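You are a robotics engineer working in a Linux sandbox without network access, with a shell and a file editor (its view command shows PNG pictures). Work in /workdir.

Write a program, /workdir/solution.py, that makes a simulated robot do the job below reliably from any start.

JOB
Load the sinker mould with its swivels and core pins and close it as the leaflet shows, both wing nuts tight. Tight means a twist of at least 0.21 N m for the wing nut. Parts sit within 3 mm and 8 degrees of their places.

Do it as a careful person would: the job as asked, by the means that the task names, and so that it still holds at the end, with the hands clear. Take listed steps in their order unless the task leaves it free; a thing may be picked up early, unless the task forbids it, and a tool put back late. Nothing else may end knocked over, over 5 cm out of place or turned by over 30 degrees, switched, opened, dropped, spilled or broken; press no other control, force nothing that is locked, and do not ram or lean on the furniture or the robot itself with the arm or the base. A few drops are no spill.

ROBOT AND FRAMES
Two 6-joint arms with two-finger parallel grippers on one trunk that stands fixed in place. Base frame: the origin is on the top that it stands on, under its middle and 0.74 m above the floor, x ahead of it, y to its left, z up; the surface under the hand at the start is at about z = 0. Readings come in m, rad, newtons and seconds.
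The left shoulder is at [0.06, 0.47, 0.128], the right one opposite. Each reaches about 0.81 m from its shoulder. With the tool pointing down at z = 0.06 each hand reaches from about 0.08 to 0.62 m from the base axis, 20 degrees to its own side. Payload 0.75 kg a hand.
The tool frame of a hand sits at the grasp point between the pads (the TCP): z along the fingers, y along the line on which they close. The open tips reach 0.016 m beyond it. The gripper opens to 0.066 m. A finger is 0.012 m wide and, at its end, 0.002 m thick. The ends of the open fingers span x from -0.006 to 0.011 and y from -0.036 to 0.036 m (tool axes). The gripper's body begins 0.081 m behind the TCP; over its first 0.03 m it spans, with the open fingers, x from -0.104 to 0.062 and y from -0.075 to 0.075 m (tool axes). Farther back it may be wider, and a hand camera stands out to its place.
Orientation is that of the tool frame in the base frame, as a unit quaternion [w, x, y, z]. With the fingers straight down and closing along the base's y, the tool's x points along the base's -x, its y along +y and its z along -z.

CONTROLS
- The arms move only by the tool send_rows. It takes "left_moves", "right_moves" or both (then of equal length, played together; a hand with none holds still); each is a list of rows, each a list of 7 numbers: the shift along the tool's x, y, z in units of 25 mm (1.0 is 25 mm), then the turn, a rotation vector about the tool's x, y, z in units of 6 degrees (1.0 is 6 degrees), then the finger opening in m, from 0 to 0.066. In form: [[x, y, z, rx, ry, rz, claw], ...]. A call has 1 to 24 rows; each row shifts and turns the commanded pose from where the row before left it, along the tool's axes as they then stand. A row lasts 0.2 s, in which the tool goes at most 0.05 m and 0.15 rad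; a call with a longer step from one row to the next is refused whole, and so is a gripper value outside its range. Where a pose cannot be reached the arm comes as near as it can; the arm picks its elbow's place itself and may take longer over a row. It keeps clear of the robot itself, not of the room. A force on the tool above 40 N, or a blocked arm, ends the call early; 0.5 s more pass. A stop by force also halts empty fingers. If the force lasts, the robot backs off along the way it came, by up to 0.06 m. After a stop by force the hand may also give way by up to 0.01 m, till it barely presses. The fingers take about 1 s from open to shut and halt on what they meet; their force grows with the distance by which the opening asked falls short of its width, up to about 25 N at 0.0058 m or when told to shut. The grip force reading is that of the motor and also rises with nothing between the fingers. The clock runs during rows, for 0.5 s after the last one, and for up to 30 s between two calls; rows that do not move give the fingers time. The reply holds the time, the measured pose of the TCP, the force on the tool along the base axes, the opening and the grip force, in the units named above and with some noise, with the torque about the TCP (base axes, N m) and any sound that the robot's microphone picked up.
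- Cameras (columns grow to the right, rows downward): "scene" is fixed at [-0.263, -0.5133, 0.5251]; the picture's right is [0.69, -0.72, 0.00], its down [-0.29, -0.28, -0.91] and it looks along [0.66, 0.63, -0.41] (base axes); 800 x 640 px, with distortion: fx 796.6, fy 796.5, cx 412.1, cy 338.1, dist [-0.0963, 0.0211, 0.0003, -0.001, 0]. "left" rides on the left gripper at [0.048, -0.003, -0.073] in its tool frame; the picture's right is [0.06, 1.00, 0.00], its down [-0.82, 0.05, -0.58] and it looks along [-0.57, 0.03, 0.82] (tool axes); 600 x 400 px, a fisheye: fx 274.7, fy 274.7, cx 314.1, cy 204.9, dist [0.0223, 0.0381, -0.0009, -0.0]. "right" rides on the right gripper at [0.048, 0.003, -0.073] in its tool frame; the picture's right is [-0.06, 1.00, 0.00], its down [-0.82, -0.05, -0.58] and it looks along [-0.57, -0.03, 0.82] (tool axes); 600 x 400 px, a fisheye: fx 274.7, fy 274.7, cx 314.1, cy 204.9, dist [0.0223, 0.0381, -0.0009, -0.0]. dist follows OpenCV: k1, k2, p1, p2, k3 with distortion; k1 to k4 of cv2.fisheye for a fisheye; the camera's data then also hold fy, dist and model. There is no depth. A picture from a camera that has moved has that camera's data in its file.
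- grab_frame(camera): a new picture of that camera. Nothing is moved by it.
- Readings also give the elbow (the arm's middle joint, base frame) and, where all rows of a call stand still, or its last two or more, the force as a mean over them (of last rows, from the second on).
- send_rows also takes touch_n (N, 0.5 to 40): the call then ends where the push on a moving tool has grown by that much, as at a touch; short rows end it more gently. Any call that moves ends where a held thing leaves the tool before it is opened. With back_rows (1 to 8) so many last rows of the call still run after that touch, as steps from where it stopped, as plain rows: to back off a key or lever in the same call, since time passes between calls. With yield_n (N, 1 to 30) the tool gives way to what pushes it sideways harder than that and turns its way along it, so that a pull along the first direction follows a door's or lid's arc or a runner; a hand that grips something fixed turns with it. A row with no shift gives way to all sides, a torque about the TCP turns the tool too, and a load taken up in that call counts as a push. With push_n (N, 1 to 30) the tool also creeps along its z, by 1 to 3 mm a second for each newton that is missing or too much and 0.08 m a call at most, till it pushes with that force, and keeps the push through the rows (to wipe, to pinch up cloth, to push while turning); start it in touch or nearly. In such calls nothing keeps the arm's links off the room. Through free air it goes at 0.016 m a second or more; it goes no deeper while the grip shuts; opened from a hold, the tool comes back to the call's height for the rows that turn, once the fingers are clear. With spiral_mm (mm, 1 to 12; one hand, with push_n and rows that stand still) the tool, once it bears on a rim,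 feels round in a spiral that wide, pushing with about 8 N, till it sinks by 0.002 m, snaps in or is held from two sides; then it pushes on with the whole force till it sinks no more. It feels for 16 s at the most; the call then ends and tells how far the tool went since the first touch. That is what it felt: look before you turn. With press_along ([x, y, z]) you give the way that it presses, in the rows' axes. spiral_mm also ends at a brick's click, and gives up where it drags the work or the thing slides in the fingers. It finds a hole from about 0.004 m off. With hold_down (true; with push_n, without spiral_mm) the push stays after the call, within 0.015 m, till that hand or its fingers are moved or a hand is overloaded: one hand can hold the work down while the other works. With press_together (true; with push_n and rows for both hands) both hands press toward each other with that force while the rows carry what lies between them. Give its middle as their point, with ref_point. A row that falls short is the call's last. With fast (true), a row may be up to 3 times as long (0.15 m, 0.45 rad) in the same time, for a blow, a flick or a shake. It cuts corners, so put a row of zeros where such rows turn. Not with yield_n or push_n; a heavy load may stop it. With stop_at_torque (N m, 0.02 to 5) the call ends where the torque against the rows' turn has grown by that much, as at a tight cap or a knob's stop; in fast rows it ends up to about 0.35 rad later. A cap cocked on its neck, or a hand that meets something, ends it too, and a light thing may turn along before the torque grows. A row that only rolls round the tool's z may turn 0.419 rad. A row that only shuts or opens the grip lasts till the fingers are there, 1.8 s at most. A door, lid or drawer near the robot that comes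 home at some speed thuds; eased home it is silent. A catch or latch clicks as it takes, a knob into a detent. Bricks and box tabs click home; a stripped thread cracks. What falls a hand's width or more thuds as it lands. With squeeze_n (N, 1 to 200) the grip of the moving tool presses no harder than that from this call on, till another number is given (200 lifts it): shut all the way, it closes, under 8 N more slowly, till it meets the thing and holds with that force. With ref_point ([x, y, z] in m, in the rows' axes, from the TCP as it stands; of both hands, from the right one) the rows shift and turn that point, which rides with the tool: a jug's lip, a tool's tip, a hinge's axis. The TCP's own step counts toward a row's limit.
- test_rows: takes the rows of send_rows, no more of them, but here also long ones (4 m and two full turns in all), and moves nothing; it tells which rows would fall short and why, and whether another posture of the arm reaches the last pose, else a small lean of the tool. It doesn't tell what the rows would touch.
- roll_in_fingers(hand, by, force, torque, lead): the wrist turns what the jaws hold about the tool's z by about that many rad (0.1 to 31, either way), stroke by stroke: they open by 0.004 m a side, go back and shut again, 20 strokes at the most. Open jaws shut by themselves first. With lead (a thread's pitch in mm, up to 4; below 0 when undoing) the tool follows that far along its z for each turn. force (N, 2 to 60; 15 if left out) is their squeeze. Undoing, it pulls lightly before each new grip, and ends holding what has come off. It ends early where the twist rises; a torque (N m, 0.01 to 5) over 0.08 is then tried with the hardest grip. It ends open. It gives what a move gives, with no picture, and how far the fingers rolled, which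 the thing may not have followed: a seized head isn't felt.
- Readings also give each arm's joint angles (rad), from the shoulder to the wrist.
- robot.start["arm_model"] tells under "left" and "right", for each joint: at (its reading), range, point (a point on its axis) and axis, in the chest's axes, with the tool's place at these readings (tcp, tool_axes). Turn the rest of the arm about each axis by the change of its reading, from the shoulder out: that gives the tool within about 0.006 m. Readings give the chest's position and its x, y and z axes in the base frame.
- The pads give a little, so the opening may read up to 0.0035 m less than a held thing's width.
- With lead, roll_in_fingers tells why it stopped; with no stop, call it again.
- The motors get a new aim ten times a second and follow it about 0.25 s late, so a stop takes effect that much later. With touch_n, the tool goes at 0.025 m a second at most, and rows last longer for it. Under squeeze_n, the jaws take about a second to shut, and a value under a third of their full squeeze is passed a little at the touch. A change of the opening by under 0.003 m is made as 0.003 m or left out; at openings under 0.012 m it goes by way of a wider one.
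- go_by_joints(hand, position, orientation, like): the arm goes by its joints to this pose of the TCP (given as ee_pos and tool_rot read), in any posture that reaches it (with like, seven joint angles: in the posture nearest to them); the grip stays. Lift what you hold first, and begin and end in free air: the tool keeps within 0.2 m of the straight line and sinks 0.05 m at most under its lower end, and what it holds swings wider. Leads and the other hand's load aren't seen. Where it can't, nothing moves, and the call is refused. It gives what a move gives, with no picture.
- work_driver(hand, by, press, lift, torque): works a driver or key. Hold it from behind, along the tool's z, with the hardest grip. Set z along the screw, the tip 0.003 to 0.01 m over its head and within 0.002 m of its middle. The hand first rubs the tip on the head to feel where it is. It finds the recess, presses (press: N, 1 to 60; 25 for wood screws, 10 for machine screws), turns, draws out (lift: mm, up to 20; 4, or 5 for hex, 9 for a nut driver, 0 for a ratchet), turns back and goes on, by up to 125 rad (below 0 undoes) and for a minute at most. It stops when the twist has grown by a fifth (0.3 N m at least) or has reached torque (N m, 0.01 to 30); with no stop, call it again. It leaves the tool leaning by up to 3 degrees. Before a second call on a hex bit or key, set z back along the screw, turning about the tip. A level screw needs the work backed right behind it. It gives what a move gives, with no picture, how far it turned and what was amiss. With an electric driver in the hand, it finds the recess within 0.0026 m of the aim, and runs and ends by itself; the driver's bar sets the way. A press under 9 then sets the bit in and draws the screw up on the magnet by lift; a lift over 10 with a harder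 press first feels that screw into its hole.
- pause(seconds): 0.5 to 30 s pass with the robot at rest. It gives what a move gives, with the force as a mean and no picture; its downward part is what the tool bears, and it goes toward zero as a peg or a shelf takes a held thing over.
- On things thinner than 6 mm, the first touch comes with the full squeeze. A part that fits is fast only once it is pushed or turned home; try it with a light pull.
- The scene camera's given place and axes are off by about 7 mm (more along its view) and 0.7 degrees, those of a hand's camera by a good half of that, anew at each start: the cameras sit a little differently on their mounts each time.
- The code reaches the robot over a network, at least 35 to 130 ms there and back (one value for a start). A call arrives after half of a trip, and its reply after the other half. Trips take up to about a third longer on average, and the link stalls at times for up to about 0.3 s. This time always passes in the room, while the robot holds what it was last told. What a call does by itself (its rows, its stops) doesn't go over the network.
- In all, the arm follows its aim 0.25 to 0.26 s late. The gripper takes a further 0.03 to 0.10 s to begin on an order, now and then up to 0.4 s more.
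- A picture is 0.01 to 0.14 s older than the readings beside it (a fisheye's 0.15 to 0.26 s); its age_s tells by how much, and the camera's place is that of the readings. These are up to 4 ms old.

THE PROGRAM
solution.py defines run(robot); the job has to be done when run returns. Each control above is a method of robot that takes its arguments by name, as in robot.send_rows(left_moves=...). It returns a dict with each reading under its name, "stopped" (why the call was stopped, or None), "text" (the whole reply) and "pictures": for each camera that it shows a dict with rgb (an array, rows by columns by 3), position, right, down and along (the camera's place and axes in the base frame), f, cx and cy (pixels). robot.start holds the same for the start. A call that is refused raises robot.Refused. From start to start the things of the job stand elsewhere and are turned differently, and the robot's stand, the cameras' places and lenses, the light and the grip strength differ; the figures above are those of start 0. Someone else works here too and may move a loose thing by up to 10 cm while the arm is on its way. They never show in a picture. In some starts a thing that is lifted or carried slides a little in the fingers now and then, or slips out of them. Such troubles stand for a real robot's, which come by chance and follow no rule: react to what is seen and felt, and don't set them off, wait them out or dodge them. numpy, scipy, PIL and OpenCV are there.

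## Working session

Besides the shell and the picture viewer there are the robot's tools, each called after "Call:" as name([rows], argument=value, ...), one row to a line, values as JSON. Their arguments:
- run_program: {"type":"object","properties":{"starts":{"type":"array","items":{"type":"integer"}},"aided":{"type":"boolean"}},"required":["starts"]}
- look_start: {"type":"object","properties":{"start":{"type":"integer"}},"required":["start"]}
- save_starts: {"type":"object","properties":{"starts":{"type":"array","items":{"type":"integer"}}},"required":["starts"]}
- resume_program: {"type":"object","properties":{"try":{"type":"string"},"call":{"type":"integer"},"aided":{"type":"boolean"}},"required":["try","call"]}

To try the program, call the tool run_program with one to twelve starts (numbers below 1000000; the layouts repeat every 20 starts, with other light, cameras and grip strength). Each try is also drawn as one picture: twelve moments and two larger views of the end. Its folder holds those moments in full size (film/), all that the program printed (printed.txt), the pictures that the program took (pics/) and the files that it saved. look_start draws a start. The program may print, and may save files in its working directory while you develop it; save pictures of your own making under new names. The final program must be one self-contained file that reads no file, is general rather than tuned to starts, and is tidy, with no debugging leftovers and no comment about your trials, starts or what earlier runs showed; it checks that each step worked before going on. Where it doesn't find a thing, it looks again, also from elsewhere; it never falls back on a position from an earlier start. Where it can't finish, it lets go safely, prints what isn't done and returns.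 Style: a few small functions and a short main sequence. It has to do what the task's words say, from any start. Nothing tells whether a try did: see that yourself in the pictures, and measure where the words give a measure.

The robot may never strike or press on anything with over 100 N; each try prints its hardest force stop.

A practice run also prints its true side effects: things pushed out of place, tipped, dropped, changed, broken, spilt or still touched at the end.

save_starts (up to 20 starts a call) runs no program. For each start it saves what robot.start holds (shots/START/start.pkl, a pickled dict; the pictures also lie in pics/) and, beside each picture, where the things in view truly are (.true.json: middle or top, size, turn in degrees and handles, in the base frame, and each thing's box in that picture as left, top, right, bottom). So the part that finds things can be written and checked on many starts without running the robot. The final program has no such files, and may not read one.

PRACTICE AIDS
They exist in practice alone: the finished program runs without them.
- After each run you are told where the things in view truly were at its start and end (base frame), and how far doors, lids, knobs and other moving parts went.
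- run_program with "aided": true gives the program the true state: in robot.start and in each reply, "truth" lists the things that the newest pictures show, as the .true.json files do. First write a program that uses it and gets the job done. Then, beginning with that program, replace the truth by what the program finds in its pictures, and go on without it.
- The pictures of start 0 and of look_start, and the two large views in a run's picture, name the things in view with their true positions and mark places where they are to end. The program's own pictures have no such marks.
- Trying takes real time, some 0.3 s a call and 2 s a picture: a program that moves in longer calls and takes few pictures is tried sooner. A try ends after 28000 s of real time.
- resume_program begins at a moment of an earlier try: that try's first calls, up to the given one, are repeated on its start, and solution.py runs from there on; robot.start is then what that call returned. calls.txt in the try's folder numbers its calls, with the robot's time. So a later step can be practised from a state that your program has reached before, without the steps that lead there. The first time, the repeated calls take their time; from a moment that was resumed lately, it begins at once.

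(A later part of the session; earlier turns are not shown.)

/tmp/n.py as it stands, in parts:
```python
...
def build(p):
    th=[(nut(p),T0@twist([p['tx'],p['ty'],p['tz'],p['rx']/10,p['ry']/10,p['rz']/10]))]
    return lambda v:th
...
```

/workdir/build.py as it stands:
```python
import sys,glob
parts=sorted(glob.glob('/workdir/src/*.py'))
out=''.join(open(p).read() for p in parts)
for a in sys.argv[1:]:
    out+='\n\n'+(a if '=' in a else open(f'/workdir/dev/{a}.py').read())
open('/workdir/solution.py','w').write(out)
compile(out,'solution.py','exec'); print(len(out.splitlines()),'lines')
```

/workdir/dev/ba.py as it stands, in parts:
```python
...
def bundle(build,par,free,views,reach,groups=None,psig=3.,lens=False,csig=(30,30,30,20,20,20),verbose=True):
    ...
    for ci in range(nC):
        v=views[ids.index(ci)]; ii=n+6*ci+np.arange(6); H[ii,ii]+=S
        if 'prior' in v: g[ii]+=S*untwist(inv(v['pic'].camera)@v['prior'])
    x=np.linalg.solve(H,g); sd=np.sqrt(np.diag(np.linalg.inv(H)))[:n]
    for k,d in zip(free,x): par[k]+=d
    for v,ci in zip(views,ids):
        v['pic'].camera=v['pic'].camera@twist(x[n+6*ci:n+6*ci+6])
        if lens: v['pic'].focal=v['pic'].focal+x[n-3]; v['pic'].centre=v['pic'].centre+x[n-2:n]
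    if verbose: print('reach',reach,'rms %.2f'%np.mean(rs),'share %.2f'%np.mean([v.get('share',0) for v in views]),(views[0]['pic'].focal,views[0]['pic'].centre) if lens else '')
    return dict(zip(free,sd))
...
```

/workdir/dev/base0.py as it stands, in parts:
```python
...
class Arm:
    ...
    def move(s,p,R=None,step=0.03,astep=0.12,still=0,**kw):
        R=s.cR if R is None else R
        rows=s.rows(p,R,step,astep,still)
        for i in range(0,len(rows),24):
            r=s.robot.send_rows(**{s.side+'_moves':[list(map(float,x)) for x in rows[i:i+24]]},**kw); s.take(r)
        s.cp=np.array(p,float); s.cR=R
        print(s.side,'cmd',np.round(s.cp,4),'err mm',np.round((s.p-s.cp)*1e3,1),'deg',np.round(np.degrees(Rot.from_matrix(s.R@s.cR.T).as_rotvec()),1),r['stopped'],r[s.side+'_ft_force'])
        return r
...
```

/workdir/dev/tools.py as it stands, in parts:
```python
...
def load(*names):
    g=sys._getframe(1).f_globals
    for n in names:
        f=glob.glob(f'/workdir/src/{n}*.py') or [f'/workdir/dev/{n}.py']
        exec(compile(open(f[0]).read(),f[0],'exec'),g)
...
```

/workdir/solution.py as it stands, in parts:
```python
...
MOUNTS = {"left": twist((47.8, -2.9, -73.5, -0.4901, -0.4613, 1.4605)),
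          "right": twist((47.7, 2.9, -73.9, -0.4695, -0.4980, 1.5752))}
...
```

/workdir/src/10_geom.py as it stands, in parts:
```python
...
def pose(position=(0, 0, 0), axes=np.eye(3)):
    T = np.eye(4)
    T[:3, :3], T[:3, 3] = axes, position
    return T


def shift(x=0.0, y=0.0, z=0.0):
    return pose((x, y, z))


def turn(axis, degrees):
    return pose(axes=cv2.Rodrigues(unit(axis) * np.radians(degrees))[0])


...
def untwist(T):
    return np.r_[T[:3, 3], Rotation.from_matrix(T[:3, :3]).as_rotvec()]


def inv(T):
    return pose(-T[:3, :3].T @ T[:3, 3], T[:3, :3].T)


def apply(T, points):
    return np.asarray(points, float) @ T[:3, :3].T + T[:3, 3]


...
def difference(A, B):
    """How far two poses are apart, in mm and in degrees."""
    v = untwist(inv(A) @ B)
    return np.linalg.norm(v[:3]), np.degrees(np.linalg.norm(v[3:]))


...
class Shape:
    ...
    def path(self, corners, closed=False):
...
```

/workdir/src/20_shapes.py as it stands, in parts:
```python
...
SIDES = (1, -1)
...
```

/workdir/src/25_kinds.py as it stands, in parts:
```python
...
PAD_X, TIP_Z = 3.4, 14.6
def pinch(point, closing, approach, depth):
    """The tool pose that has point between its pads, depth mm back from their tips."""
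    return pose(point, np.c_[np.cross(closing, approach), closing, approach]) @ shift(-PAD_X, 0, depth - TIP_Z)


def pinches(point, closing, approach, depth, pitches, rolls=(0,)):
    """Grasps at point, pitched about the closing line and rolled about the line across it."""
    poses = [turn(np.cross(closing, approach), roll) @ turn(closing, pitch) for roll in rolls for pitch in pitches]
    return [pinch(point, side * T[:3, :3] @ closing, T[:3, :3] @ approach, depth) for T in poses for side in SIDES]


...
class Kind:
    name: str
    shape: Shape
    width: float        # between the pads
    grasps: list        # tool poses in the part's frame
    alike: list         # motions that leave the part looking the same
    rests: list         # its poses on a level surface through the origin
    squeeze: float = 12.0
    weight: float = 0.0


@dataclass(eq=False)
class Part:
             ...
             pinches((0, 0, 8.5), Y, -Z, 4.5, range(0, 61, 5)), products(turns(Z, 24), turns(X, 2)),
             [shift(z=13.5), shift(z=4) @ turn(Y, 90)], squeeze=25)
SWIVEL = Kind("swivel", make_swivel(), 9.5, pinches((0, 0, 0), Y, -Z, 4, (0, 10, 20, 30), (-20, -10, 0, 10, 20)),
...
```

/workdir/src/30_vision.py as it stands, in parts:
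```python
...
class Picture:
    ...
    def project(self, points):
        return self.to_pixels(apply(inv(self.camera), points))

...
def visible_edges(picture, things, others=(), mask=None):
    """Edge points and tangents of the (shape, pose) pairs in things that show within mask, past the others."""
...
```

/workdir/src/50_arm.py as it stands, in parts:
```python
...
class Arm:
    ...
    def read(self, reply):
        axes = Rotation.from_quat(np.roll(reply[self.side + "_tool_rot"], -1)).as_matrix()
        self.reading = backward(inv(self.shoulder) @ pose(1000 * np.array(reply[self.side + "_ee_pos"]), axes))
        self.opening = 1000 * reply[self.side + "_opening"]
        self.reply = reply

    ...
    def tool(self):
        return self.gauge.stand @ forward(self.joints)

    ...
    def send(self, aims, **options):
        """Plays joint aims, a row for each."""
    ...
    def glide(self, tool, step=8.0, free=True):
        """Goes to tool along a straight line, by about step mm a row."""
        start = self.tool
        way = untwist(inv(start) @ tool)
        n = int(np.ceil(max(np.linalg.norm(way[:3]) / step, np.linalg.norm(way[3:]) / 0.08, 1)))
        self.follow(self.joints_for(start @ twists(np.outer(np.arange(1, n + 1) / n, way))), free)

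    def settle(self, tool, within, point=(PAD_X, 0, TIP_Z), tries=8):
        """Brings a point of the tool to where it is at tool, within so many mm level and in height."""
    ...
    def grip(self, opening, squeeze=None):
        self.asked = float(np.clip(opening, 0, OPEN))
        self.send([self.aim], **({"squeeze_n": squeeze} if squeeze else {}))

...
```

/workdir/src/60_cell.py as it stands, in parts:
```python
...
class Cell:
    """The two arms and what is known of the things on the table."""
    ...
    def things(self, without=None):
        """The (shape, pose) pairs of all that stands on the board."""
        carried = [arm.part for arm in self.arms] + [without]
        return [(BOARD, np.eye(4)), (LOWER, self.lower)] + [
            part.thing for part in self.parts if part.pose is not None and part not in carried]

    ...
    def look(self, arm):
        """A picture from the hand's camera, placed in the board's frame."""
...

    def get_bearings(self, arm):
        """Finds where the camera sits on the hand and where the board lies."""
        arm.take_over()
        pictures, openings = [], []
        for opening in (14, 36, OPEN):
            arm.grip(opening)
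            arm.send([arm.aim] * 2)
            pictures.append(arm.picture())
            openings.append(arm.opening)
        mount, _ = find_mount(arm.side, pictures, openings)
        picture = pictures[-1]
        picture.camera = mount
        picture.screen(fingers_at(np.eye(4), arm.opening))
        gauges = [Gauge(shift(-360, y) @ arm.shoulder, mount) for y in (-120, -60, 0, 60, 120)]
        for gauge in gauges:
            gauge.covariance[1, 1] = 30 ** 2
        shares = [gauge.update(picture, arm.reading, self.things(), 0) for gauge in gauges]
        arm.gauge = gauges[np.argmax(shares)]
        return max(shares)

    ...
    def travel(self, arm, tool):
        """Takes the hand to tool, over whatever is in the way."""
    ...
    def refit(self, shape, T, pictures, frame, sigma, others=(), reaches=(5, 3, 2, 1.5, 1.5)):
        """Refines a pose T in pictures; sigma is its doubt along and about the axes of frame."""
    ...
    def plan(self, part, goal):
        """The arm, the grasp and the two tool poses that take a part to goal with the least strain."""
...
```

```bash
cd /workdir && cat dev/tools.py dev/mont.py dev/plot.py dev/x1.py; cat /tmp/t.py; python3 -c "
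import json;d=json.load(open('shots/1/pics/000_scene.true.json')) if __import__('os').path.exists('shots/1/pics/000_scene.true.json') else None
import glob;print(glob.glob('shots/1/*'),glob.glob('shots/1/pics/*'))"
```

```text
import sys,pickle,glob,json,time
sys.path.insert(0,'/workdir/dev')
from plot import *
def load(*names):
    g=sys._getframe(1).f_globals
    for n in names:
        f=glob.glob(f'/workdir/src/{n}*.py') or [f'/workdir/dev/{n}.py']
        exec(compile(open(f[0]).read(),f[0],'exec'),g)
np.set_printoptions(precision=2,suppress=True,linewidth=170)
def shot(path):
    d=json.load(open(path[:-4]+'.json')); d['rgb']=cv2.imread(path)[...,::-1].copy(); return d
def overlay(pic,groups,scale=2,crop=None,gamma=0.8,r=1):
    im=(255*(pic.rgb[...,::-1]/255.)**gamma).astype(np.uint8)
    x0,y0,x1,y1=[int(v) for v in (crop or (0,0,*pic.size))]
    x0=max(x0,0);y0=max(y0,0)
    im=cv2.resize(im[y0:y1,x0:x1],None,fx=scale,fy=scale,interpolation=cv2.INTER_CUBIC)
    for P,c in zip(groups,[(0,255,0),(255,0,255),(255,255,0),(0,0,255),(255,0,0)]*9):
        if len(P)==0: continue
        uv=pic.project(P) if np.shape(P)[-1]==3 else np.array(P)
        for u in (uv-(x0,y0)+0.5)*scale-0.5:
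            if np.abs(u).max()<1e4: cv2.circle(im,(int(u[0]*16),int(u[1]*16)),int(r*12),c,-1,cv2.LINE_AA,4)
    return im
def ortho(pic,origin,u,v,ur,vr,k=8,step=5,gamma=0.8):
    """image of plane origin+a*u+b*v ; a horizontal in ur, b vertical (up) in vr"""
    a=np.linspace(ur[0],ur[1],int(abs(ur[1]-ur[0])*k));b=np.linspace(vr[1],vr[0],int(abs(vr[1]-vr[0])*k))
    A,B=np.meshgrid(a,b); P=np.array(origin)+A[...,None]*u+B[...,None]*v
    im=cv2.remap(pic.rgb[...,::-1].copy(),pic.project(P).astype(np.float32),None,cv2.INTER_CUBIC)
    im=(255*(im/255.)**gamma).astype(np.uint8); o=im.copy()
    for t in range(-400,400,step):
        i=np.abs(a-t).argmin(); j=np.abs(b-t).argmin()
        if 0<i<len(a)-1:
            cv2.line(o,(i,0),(i,len(b)),(0,255,255) if t%10==0 else (255,255,0),1)
            if t%10==0: cv2.putText(im,str(t),(i-10,12),0,.45,(0,255,0)); cv2.putText(o,str(t),(i-10,12),0,.45,(0,255,0))
        if 0<j<len(b)-1:
            cv2.line(o,(0,j),(len(a),j),(0,255,255) if t%10==0 else (255,255,0),1)
            if t%10==0: cv2.putText(im,str(t),(0,j+4),0,.45,(0,255,0)); cv2.putText(o,str(t),(0,j+4),0,.45,(0,255,0))
    return cv2.addWeighted(im,.75,o,.25,0)
def getviews(g,f='/workdir/dev/views.pkl'):
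    V=pickle.load(open(f,'rb'))
    for v in V:
        v['pic']=g['Picture'](v['shot']); v['pic'].camera=v['camera']
    return V
def best_views(g,V,point,normal,n=3,half=20,u=None,v=None):
    sc=[]
    u_,v_=g['across'](np.array(normal,float))
    for w in V:
        pic=w['pic']; eye=pic.camera[:3,3]; P=np.array(point)+np.array([(a*u_+b*v_)*half for a in np.linspace(-1,1,5) for b in np.linspace(-1,1,5)])
        ok=pic.inside(pic.project(P))
        for s,T in g['fingers_at'](pic.camera@g['inv'](w['mount']),w['w']): ok&=~s.hides(g['apply'](g['inv'](T),eye),g['apply'](g['inv'](T),P),0)
        d=eye-point; sc.append(ok.mean()**3*max(0,g['unit'](d)@normal)**2/np.linalg.norm(d))
    return [V[i] for i in np.argsort(sc)[::-1][:n]]
import sys,glob,os
from PIL import Image,ImageDraw
def mont(files,out,cols=3,scale=1.0,crop=None,rot=False):
    ims=[]
    for f in files:
        im=Image.open(f).convert('RGB')
        if crop: im=im.crop(crop)
        if rot: im=im.rotate(180)
        im=im.resize((int(im.width*scale),int(im.height*scale)),Image.BICUBIC)
        ImageDraw.Draw(im).text((3,3),os.path.basename(f),fill=(255,255,0)); ims.append(im)
    w=max(i.width for i in ims);h=max(i.height for i in ims)
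    W=Image.new('RGB',(w*min(cols,len(ims)),h*((len(ims)+cols-1)//cols)))
    for i,im in enumerate(ims): W.paste(im,((i%cols)*w,(i//cols)*h))
    W.save(out)
if __name__=='__main__':
    import argparse
    a=argparse.ArgumentParser();a.add_argument('f',nargs='+');a.add_argument('-o',default='/tmp/a.png');a.add_argument('-c',type=int,default=3);a.add_argument('-s',type=float,default=1);a.add_argument('-x');a.add_argument('-r',action='store_true')
    a=a.parse_args();mont(a.f,a.o,a.c,a.s,tuple(map(int,a.x.split(','))) if a.x else None,a.r)
import numpy as np,cv2
COL=[(0,0,0),(0,0,255),(255,0,0),(0,160,0),(200,0,200),(0,150,200)]
def panel(series,w=500,h=300,title='',dots=False):
    im=np.full((h,w,3),255,np.uint8)
    S=[(np.arange(len(s)),np.array(s,float)) if not isinstance(s,tuple) else (np.array(s[0],float),np.array(s[1],float)) for s in series]
    x0=min(s[0].min() for s in S);x1=max(s[0].max() for s in S);y0=min(s[1].min() for s in S);y1=max(s[1].max() for s in S)+1e-9
    X=lambda x:(45+(x-x0)/(x1-x0+1e-12)*(w-55)); Y=lambda y:(h-18-(y-y0)/(y1-y0)*(h-36))
    for t in np.linspace(y0,y1,7): cv2.line(im,(45,int(Y(t))),(w,int(Y(t))),(220,)*3); cv2.putText(im,'%.3g'%t,(0,int(Y(t))+4),0,.38,(0,0,0))
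    for t in np.linspace(x0,x1,6): cv2.putText(im,'%.3g'%t,(int(X(t))-20,h-3),0,.38,(0,0,0))
    for (x,y),c in zip(S,COL*5):
        P=np.c_[X(x),Y(y)].astype(np.int32)
        if not dots: cv2.polylines(im,[P],False,c,1,cv2.LINE_AA)
        for p in P: cv2.circle(im,tuple(map(int,p)),1,c,-1)
    cv2.putText(im,title,(50,12),0,.45,(0,0,0)); return im
def grid(ims,cols,out='/tmp/a.png'):
    h=max(i.shape[0] for i in ims);w=max(i.shape[1] for i in ims)
    W=np.zeros((h*((len(ims)+cols-1)//cols),w*min(cols,len(ims)),3),np.uint8)
    for k,i in enumerate(ims): W[k//cols*h:k//cols*h+i.shape[0],k%cols*w:k%cols*w+i.shape[1]]=i
    cv2.imwrite(out,W)
import pickle
DOWN=turn(Y,180)
def run(robot):
    log=[]
    a=Arm(robot,'left'); a.take_over()
    a.swing(backward(turn(Z,-50)@shift(500,0,20)@DOWN))
    def rec(tag): log.append((tag,a.reading,a.aim,a.reply['left_joint angles'],a.reply['clock'],a.force,a.torque))
    a.read(robot.pause(seconds=20))
    for s in (.01,.02,.05,.1,.2,.4):
        for i in range(12):
            a.send([a.aim+s/200*np.eye(6)[4]*k*(1 if i<6 else -1) for k in range(1,7)]); rec(s)
    for n in range(6):
        a.send([a.aim+0.005*np.eye(6)[5]*k for k in (1,2,3,2,1,0)]); rec('kick')
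        for i in range(9): a.send([a.aim]); rec('zero')
    for i in range(30): a.send([a.aim+0.005*np.eye(6)[5]*(-1)**i]); rec('one')
    pickle.dump(log,open('log.pkl','wb'))
import sys; sys.path.insert(0,'/workdir/dev')
from tools import *
load('10','20','25','30','35','40','45','50','60')
class R: pass
YB={0:110,18:110,5:60,17:-40,13:-90}
def fake(st):
    r=R(); r.start=pickle.load(open(f'shots/{st}/start.pkl','rb')); c=Cell(r)
    for a in c.arms: a.gauge.stand=shift(-360,-YB.get(st,10))@a.shoulder
    return c
def desc(a,T): return 'tilt %2d az %4d q %s'%(angle(T[:3,2],-Z),np.degrees(np.arctan2(T[1,0],T[0,0])),a.joints_for(T))
if __name__=='__main__':
  for st in (1,0,13):
    c=fake(st); print('start',st)
    for p in c.parts[:10]:
        t=time.time(); cost,a,g,A,B=c.plan(p,p.goal)
        print('%-12s %5.2f %-5s'%(p.kind.name,cost,a.side),desc(a,A@g),'|',desc(a,B@g),'%.1fs'%(time.time()-t)); p.pose=p.goal
['shots/1/start.pkl', 'shots/1/pics'] ['shots/1/pics/000_scene.png', 'shots/1/pics/000_left.json', 'shots/1/pics/000_left.png', 'shots/1/pics/000_scene.json', 'shots/1/pics/000_scene.true.json', 'shots/1/pics/000_right.true.json', 'shots/1/pics/000_right.png', 'shots/1/pics/000_left.true.json', 'shots/1/pics/000_right.json']
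```

View /workdir/start0/pics/000_scene.png

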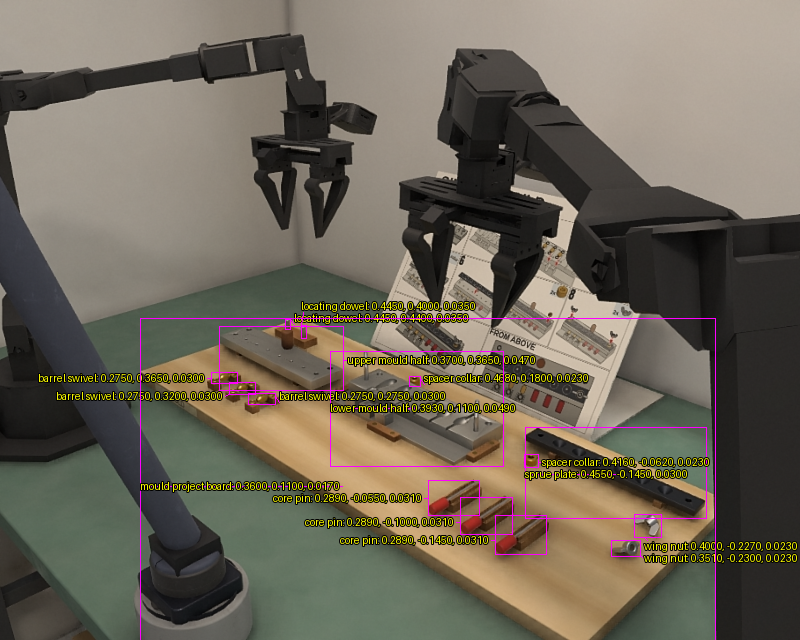

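```bash
cd /workdir && python3 -c "
import json;d=json.load(open('shots/1/pics/000_scene.true.json'))
print(type(d)); 
L=d if isinstance(d,list) else d.get('things',d)
for t in L: print(json.dumps(t)[:330])
"; ls runs runs/010_*; ls runs/004_start14/pics | head -50; nproc
```

```text
<class 'dict'>
{"name": "locating dowel", "centre": [0.445, 0.34, 0.035], "size": [0.008, 0.008, 0.027], "yaw": -90.0, "tilt": 0, "foot_top_z": [0.021, 0.048], "box": [224, 277, 231, 285]}
{"name": "locating dowel", "centre": [0.445, 0.3, 0.035], "size": [0.008, 0.008, 0.027], "yaw": -90.0, "tilt": 0, "foot_top_z": [0.021, 0.048], "box": [247, 275, 254, 283]}
{"name": "barrel swivel", "centre": [0.275, 0.265, 0.03], "size": [0.011, 0.041, 0.009], "yaw": -90.0, "tilt": 0, "foot_top_z": [0.025, 0.035], "box": [275, 359, 283, 382]}
{"name": "barrel swivel", "centre": [0.275, 0.22, 0.03], "size": [0.011, 0.041, 0.009], "yaw": -90.0, "tilt": 0, "foot_top_z": [0.025, 0.035], "box": [302, 356, 310, 379]}
{"name": "barrel swivel", "centre": [0.275, 0.175, 0.03], "size": [0.011, 0.041, 0.009], "yaw": -90.0, "tilt": 0, "foot_top_z": [0.025, 0.035], "box": [328, 352, 336, 376]}
{"name": "core pin", "centre": [0.289, -0.155, 0.031], "size": [0.012, 0.012, 0.076], "yaw": -90.0, "tilt": 90, "foot_top_z": [0.024, 0.038], "box": [518, 311, 530, 354]}
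{"name": "core pin", "centre": [0.289, -0.2, 0.031], "size": [0.012, 0.012, 0.076], "yaw": -90.0, "tilt": 90, "foot_top_z": [0.024, 0.038], "box": [544, 307, 556, 350]}
{"name": "core pin", "centre": [0.289, -0.245, 0.031], "size": [0.012, 0.012, 0.076], "yaw": -90.0, "tilt": 90, "foot_top_z": [0.024, 0.038], "box": [569, 305, 581, 347]}
{"name": "upper mould half", "centre": [0.37, 0.265, 0.047], "size": [0.224, 0.058, 0.042], "yaw": -90.0, "tilt": 0, "foot_top_z": [0.026, 0.068], "box": [208, 295, 341, 343]}
{"name": "sprue plate", "centre": [0.455, -0.245, 0.03], "size": [0.224, 0.026, 0.008], "yaw": -90.0, "tilt": 0, "foot_top_z": [0.026, 0.034], "box": [493, 230, 604, 253]}
{"name": "spacer collar", "centre": [0.391, -0.178, 0.023], "size": [0.016, 0.015, 0.009], "yaw": -46.0, "tilt": 0, "foot_top_z": [0.018, 0.027], "box": [520, 272, 529, 282]}
{"name": "spacer collar", "centre": [0.486, -0.098, 0.023], "size": [0.016, 0.015, 0.009], "yaw": 16.0, "tilt": 0, "foot_top_z": [0.018, 0.027], "box": [467, 228, 477, 237]}
{"name": "wing nut", "centre": [0.409, -0.347, 0.023], "size": [0.031, 0.014, 0.017], "yaw": 171.0, "tilt": 118, "foot_top_z": [0.013, 0.034], "box": [611, 248, 621, 265]}
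{"name": "wing nut", "centre": [0.326, -0.355, 0.023], "size": [0.031, 0.014, 0.017], "yaw": -125.0, "tilt": 118, "foot_top_z": [0.013, 0.034], "box": [620, 292, 638, 307]}
{"name": "lower mould half", "centre": [0.393, 0.01, 0.049], "size": [0.224, 0.092, 0.062], "yaw": -90.0, "tilt": 0, "foot_top_z": [0.018, 0.08], "box": [354, 253, 486, 322]}
{"name": "mould project board", "centre": [0.36, 0.01, 0.017], "size": [0.76, 0.3, 0.034], "yaw": -90.0, "tilt": 0, "foot_top_z": [0.0, 0.034], "box": [200, 212, 650, 419]}
runs:
002_start1
003_start14
004_start14
005_start14
006_start1
006_start14
007_start0
007_start13
007_start14
008_start0
008_start1
008_start13
009_start1
010_start1

runs/010_start1:
calls.txt
film
film.png
log.pkl
pics
printed.txt
solution.py
000_left.json
000_left.png
000_right.json
000_right.png
000_scene.json
000_scene.png
003_left.json
003_left.png
005_left.json
005_left.png
008_left.json
008_left.png
011_left.json
011_left.png
013_left.json
013_left.png
017_right.json
017_right.png
019_right.json
019_right.png
021_right.json
021_right.png
025_right.json
025_right.png
027_right.json
027_right.png
030_left.json
030_left.png
033_left.json
033_left.png
035_left.json
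035_left.png
037_left.json
037_left.png
039_left.json
039_left.png
042_left.json
042_left.png
044_left.json
044_left.png
047_left.json
047_left.png
050_right.json
050_right.png
053_right.json
053_right.png
055_right.json
055_right.png
058_right.json
058_right.png
2
```

```bash
cd /workdir && rm -f dev/views2.pkl dev/views3.pkl dev/par*.pkl
python3 - <<'E'
import re
p='/workdir/src/25_kinds.py'
s=open(p).read()
s=s.replace('''    poses = [turn(np.cross(closing, approach), roll) @ turn(closing, pitch) for roll in rolls for pitch in pitches]
    return [pinch(point, side * T[:3, :3] @ closing, T[:3, :3] @ approach, depth) for T in poses for side in SIDES]
''','''    grasps = []
    for roll in rolls:
        for pitch in pitches:
            R = (turn(np.cross(closing, approach), roll) @ turn(closing, pitch))[:3, :3]
            grasps += [pinch(point, side * R @ closing, R @ approach, depth) for side in SIDES]
    return grasps
''')
s=s.replace('''    weight: float = 0.0

''','''    weight: float = 0.0
    entry: float = 5.0  # how far above its goal it can first meet the mould

''',1)
s=s.replace("shift(z=4) @ turn(Y, 90)], squeeze=25)","shift(z=4) @ turn(Y, 90)], squeeze=200, entry=14)")
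open(p,'w').write(s)
E
cat > src/70_moves.py <<'E'


# --------------------------------------------------------------------- moves

def level_frame(T):
    return pose(T[:3, 3])


def find_part(cell, part, pictures, doubt=3.0):
    """Refines the pose of a part that lies about where it is thought to."""
    sigma = (doubt, doubt, 0.4, 2, 2, 8)
    T, share = cell.refit(part.kind.shape, part.pose, pictures, level_frame(part.pose), sigma, cell.things(part))
    return T, share


def see_held(cell, arm, picture):
    """Refines where the part sits in the fingers."""
    frame = picture.tool @ shift(PAD_X, 0, TIP_Z - 4)
    T, share = cell.refit(arm.part.kind.shape, picture.tool @ arm.held, [picture], frame, (0.7, 0.4, 1, 3, 5, 3))
    arm.held = inv(picture.tool) @ T
    return share


def pick(cell, arm, part, grasp):
    kind = part.kind
    cell.use(arm)
    cell.travel(arm, shift(z=40) @ part.pose @ grasp)
    arm.grip(kind.width + 9)
    for height in (14, 0):
        part.pose, share = find_part(cell, part, [cell.look(arm)])
        arm.glide(shift(z=height) @ part.pose @ grasp)
    arm.settle(part.pose @ grasp, (0.5, 0.8))
    cell.look(arm)
    arm.grip(0, kind.squeeze)
    arm.send([arm.aim] * 3)
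    held = inv(arm.tool) @ part.pose
    arm.part, arm.held = part, shift(y=-apply(held, apply(grasp, (PAD_X, 0, TIP_Z - 4)))[1]) @ held
    see_held(cell, arm, cell.look(arm))
    arm.glide(shift(z=14) @ arm.tool, 2.5, False)
    arm.glide(shift(z=20) @ arm.tool)
    see_held(cell, arm, cell.look(arm))


def put(cell, arm, goal):
    part, kind = arm.part, arm.part.kind
    cell.travel(arm, shift(z=kind.entry + 25) @ goal @ inv(arm.held))
    for height in (6, 2):
        picture = cell.look(arm)
        see_held(cell, arm, picture)
        lower, share = cell.refit(LOWER, cell.lower, [picture], level_frame(goal), (1, 1, 0.3, 0.2, 0.2, 0.4),
                                  [(kind.shape, arm.tool @ arm.held)])
        target = lower @ inv(cell.lower) @ goal @ inv(arm.held)
        point = apply(arm.held, (0, 0, 0))
        arm.settle(shift(z=kind.entry + height) @ target, (0.25, 1.0), point)
    for attempt in range(8):
        arm.glide(shift(z=kind.entry - 3.5) @ target, 1.5, False)
        miss = apply(arm.tool, point) - apply(target, point)
        cell.look(arm)
        if miss[2] < kind.entry - 2:
            break
        arm.settle(shift(z=kind.entry + 2) @ target, (0.25, 1.0), point)
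    arm.glide(shift(z=-2) @ target, 2, False)
    see_held(cell, arm, cell.look(arm))
    part.pose = arm.tool @ arm.held
    arm.grip(kind.width + 7)
    arm.part = None
    arm.glide(shift(z=20) @ arm.tool, 4)
    part.pose, share = find_part(cell, part, [cell.look(arm)])
E
cat > dev/dbg.py <<'E'
import pickle,time,os,sys,traceback
np.set_printoptions(precision=2,suppress=True,linewidth=200)
_LOG=open('log.txt','w'); _N=[0]; _PICS=[]; _T0=time.time()
def LOG(*a):
    print('%4d'%_N[0],*a,file=_LOG,flush=True)
def P6(T):
    v=untwist(T); return '[%.2f %.2f %.2f | %.1f %.1f %.1f]'%(*v[:3],*np.degrees(v[3:]))
class Counted:
    def __init__(s,r): s.r=r; s.start=r.start; s.Refused=r.Refused
    def __getattr__(s,n):
        def f(**k):
            _N[0]+=1
            out=getattr(s.r,n)(**k)
            if out.get('stopped'): LOG('STOPPED',n,out['stopped'],out['text'][:400])
            t=out.get('text','')
            if 'sound' in t or 'hear' in t: LOG('SOUND',[l for l in t.split('\n') if 'sound' in l or 'hear' in l])
            if 'truth' in out: s.truth=out['truth']
            return out
        return f
def _wrap(owner,name,after):
    f=getattr(owner,name) if not isinstance(owner,dict) else owner[name]
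    def g(*a,**k):
        r=f(*a,**k); after(r,*a,**k); return r
    if isinstance(owner,dict): owner[name]=g
    else: setattr(owner,name,g)
def _draw(pic,things,others,color):
    if not hasattr(pic,'im'):
        pic.im=cv2.resize((255*(pic.rgb[...,::-1]/255.)**0.8).astype(np.uint8),None,fx=2,fy=2,interpolation=cv2.INTER_CUBIC); pic.n=_N[0]
    P,_=visible_edges(pic,things,others,pic.frame)
    if len(P):
        for u in (pic.project(P)+0.5)*2-0.5: cv2.circle(pic.im,(int(u[0]*16),int(u[1]*16)),10,color,-1,cv2.LINE_AA,4)
    cv2.imwrite('o%04d.jpg'%pic.n,pic.im,[1,88])
def _look(pic,cell,arm,*a,**k):
    LOG('look',arm.side,'share %.2f'%pic.share,'tip',apply(arm.tool,(PAD_X,0,TIP_Z)),'open %.1f'%arm.opening,'F',np.array(arm.reply[arm.side+'_ft_force']))
    _draw(pic,cell.things(),pic.fingers+([(arm.part.kind.shape,arm.tool@arm.held)] if arm.part else []),(0,255,0))
    pickle.dump(dict(camera=pic.camera,tool=pic.tool,opening=arm.opening,side=arm.side,mount=arm.gauge.mount,reading=arm.reading,held=arm.held if arm.part else None,
        part=cell.parts.index(arm.part) if arm.part else None,poses=[p.pose for p in cell.parts],lower=cell.lower),open('v%04d.pkl'%_N[0],'wb'))
_wrap(Cell,'look',_look)
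def _refit(r,cell,shape,T,pictures,frame,*a,**k):
    LOG('  refit','lower' if shape is LOWER else 'part','share %.2f'%r[1],'moved',P6(inv(frame)@r[0]@inv(T)@frame),'at',r[0][:3,3],'z',r[0][:3,2])
    if shape is not LOWER: _draw(pictures[-1],[(shape,r[0])],pictures[-1].fingers,(255,0,255))
_wrap(Cell,'refit',_refit)
def _miss(tag):
    def f(r,arm,tool,*a,**k):
        p=(PAD_X,0,TIP_Z); LOG('   ',tag,'to',apply(tool,p),'miss',apply(arm.tool,p)-apply(tool,p),'ang %.2f'%difference(arm.tool,tool)[1],r if r is not None else '')
    return f
_wrap(Arm,'glide',_miss('glide')); _wrap(Arm,'settle',_miss('settle'))
_wrap(Cell,'travel',lambda r,c,arm,tool,*a,**k:_miss('travel')(r,arm,tool))
_wrap(Arm,'grip',lambda r,arm,*a,**k:LOG('    grip',a,'-> %.1f'%arm.opening,'force',arm.reply[arm.side+'_grasp_force']))
_wrap(Cell,'get_bearings',lambda r,c,arm:LOG('bearings',arm.side,r,P6(arm.gauge.stand@inv(arm.shoulder)),P6(inv(MOUNTS[arm.side])@arm.gauge.mount)))
def guarded(f):
    def run(robot):
        try: f(Counted(robot))
        except Exception:
            LOG(traceback.format_exc()); print(traceback.format_exc()[-300:])
        print('calls',_N[0],'time %d'%(time.time()-_T0),'cpu %d'%time.process_time())
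    return run
E
cat > dev/t1.py <<'E'
@guarded
def run(robot):
    cell=Cell(robot)
    for a in cell.arms: cell.get_bearings(a)
    for i in WHICH:
        part=cell.parts[i]
        cost,arm,grasp,part.pose,goal=cell.plan(part,part.goal)
        LOG('=====',part.kind.name,cost,arm.side,P6(grasp))
        pick(cell,arm,part,grasp); put(cell,arm,goal)
E
python3 build.py dbg t1 "WHICH=[1,0]"
```

```text
1151 lines
```

Call:
run_program(starts=[1])

```text
start 1: the program ran to its end; ended at 257 s after 184 calls; force stops 0; side effects: none; picture: runs/011_start1/film.png
truly, at the start (base frame, m): locating dowel middle [0.445, 0.34, 0.035], turned -90.0 degrees; locating dowel middle [0.445, 0.3, 0.035], turned -90.0 degrees; barrel swivel middle [0.275, 0.265, 0.03], turned -90.0 degrees; barrel swivel middle [0.275, 0.22, 0.03], turned -90.0 degrees; barrel swivel middle [0.275, 0.175, 0.03], turned -90.0 degrees; core pin middle [0.289, -0.155, 0.031], turned -90.0 degrees; core pin middle [0.289, -0.2, 0.031], turned -90.0 degrees; core pin middle [0.289, -0.245, 0.031], turned -90.0 degrees; upper mould half middle [0.37, 0.265, 0.047], turned -90.0 degrees; sprue plate middle [0.455, -0.245, 0.03], turned -90.0 degrees; spacer collar middle [0.391, -0.178, 0.023], turned -46.0 degrees; spacer collar middle [0.486, -0.098, 0.023], turned 16.0 degrees; wing nut middle [0.409, -0.347, 0.023], turned 171.0 degrees; wing nut middle [0.326, -0.355, 0.023], turned -125.0 degrees; lower mould half middle [0.393, 0.01, 0.049], turned -90.0 degrees; mould project board middle [0.36, 0.01, 0.017], turned -90.0 degrees
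truly, at the end (base frame, m): locating dowel middle [0.427, 0.108, 0.038], turned -75.0 degrees; locating dowel middle [0.419, -0.088, 0.043], turned -51.0 degrees; barrel swivel middle [0.275, 0.22, 0.03], turned -90.0 degrees; barrel swivel middle [0.275, 0.175, 0.03], turned -90.0 degrees; core pin middle [0.289, -0.155, 0.031], turned -90.0 degrees; core pin middle [0.289, -0.2, 0.031], turned -90.0 degrees; core pin middle [0.289, -0.245, 0.031], turned -90.0 degrees; upper mould half middle [0.37, 0.265, 0.047], turned -90.0 degrees; sprue plate middle [0.455, -0.245, 0.03], turned -90.0 degrees; spacer collar middle [0.391, -0.178, 0.023], turned -46.0 degrees; spacer collar middle [0.486, -0.098, 0.023], turned 16.0 degrees; wing nut middle [0.409, -0.347, 0.023], turned 171.0 degrees; wing nut middle [0.326, -0.355, 0.023], turned -125.0 degrees; lower mould half middle [0.393, 0.01, 0.049], turned -90.0 degrees; mould project board middle [0.36, 0.01, 0.017], turned -90.0 degrees; blue fishing t-shirt middle [0.405, -0.509, 0.035], its own corners (two of the hem, then the upper outer ends) [[0.41, -0.428, 0.002], [0.428, -0.504, 0.001], [0.307, -0.525, 0.001], [0.478, -0.448, 0.003]], the middle of its top edge [0.352, -0.601, 0.002], 17% lying open
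calls 184 time 238 cpu 15
```

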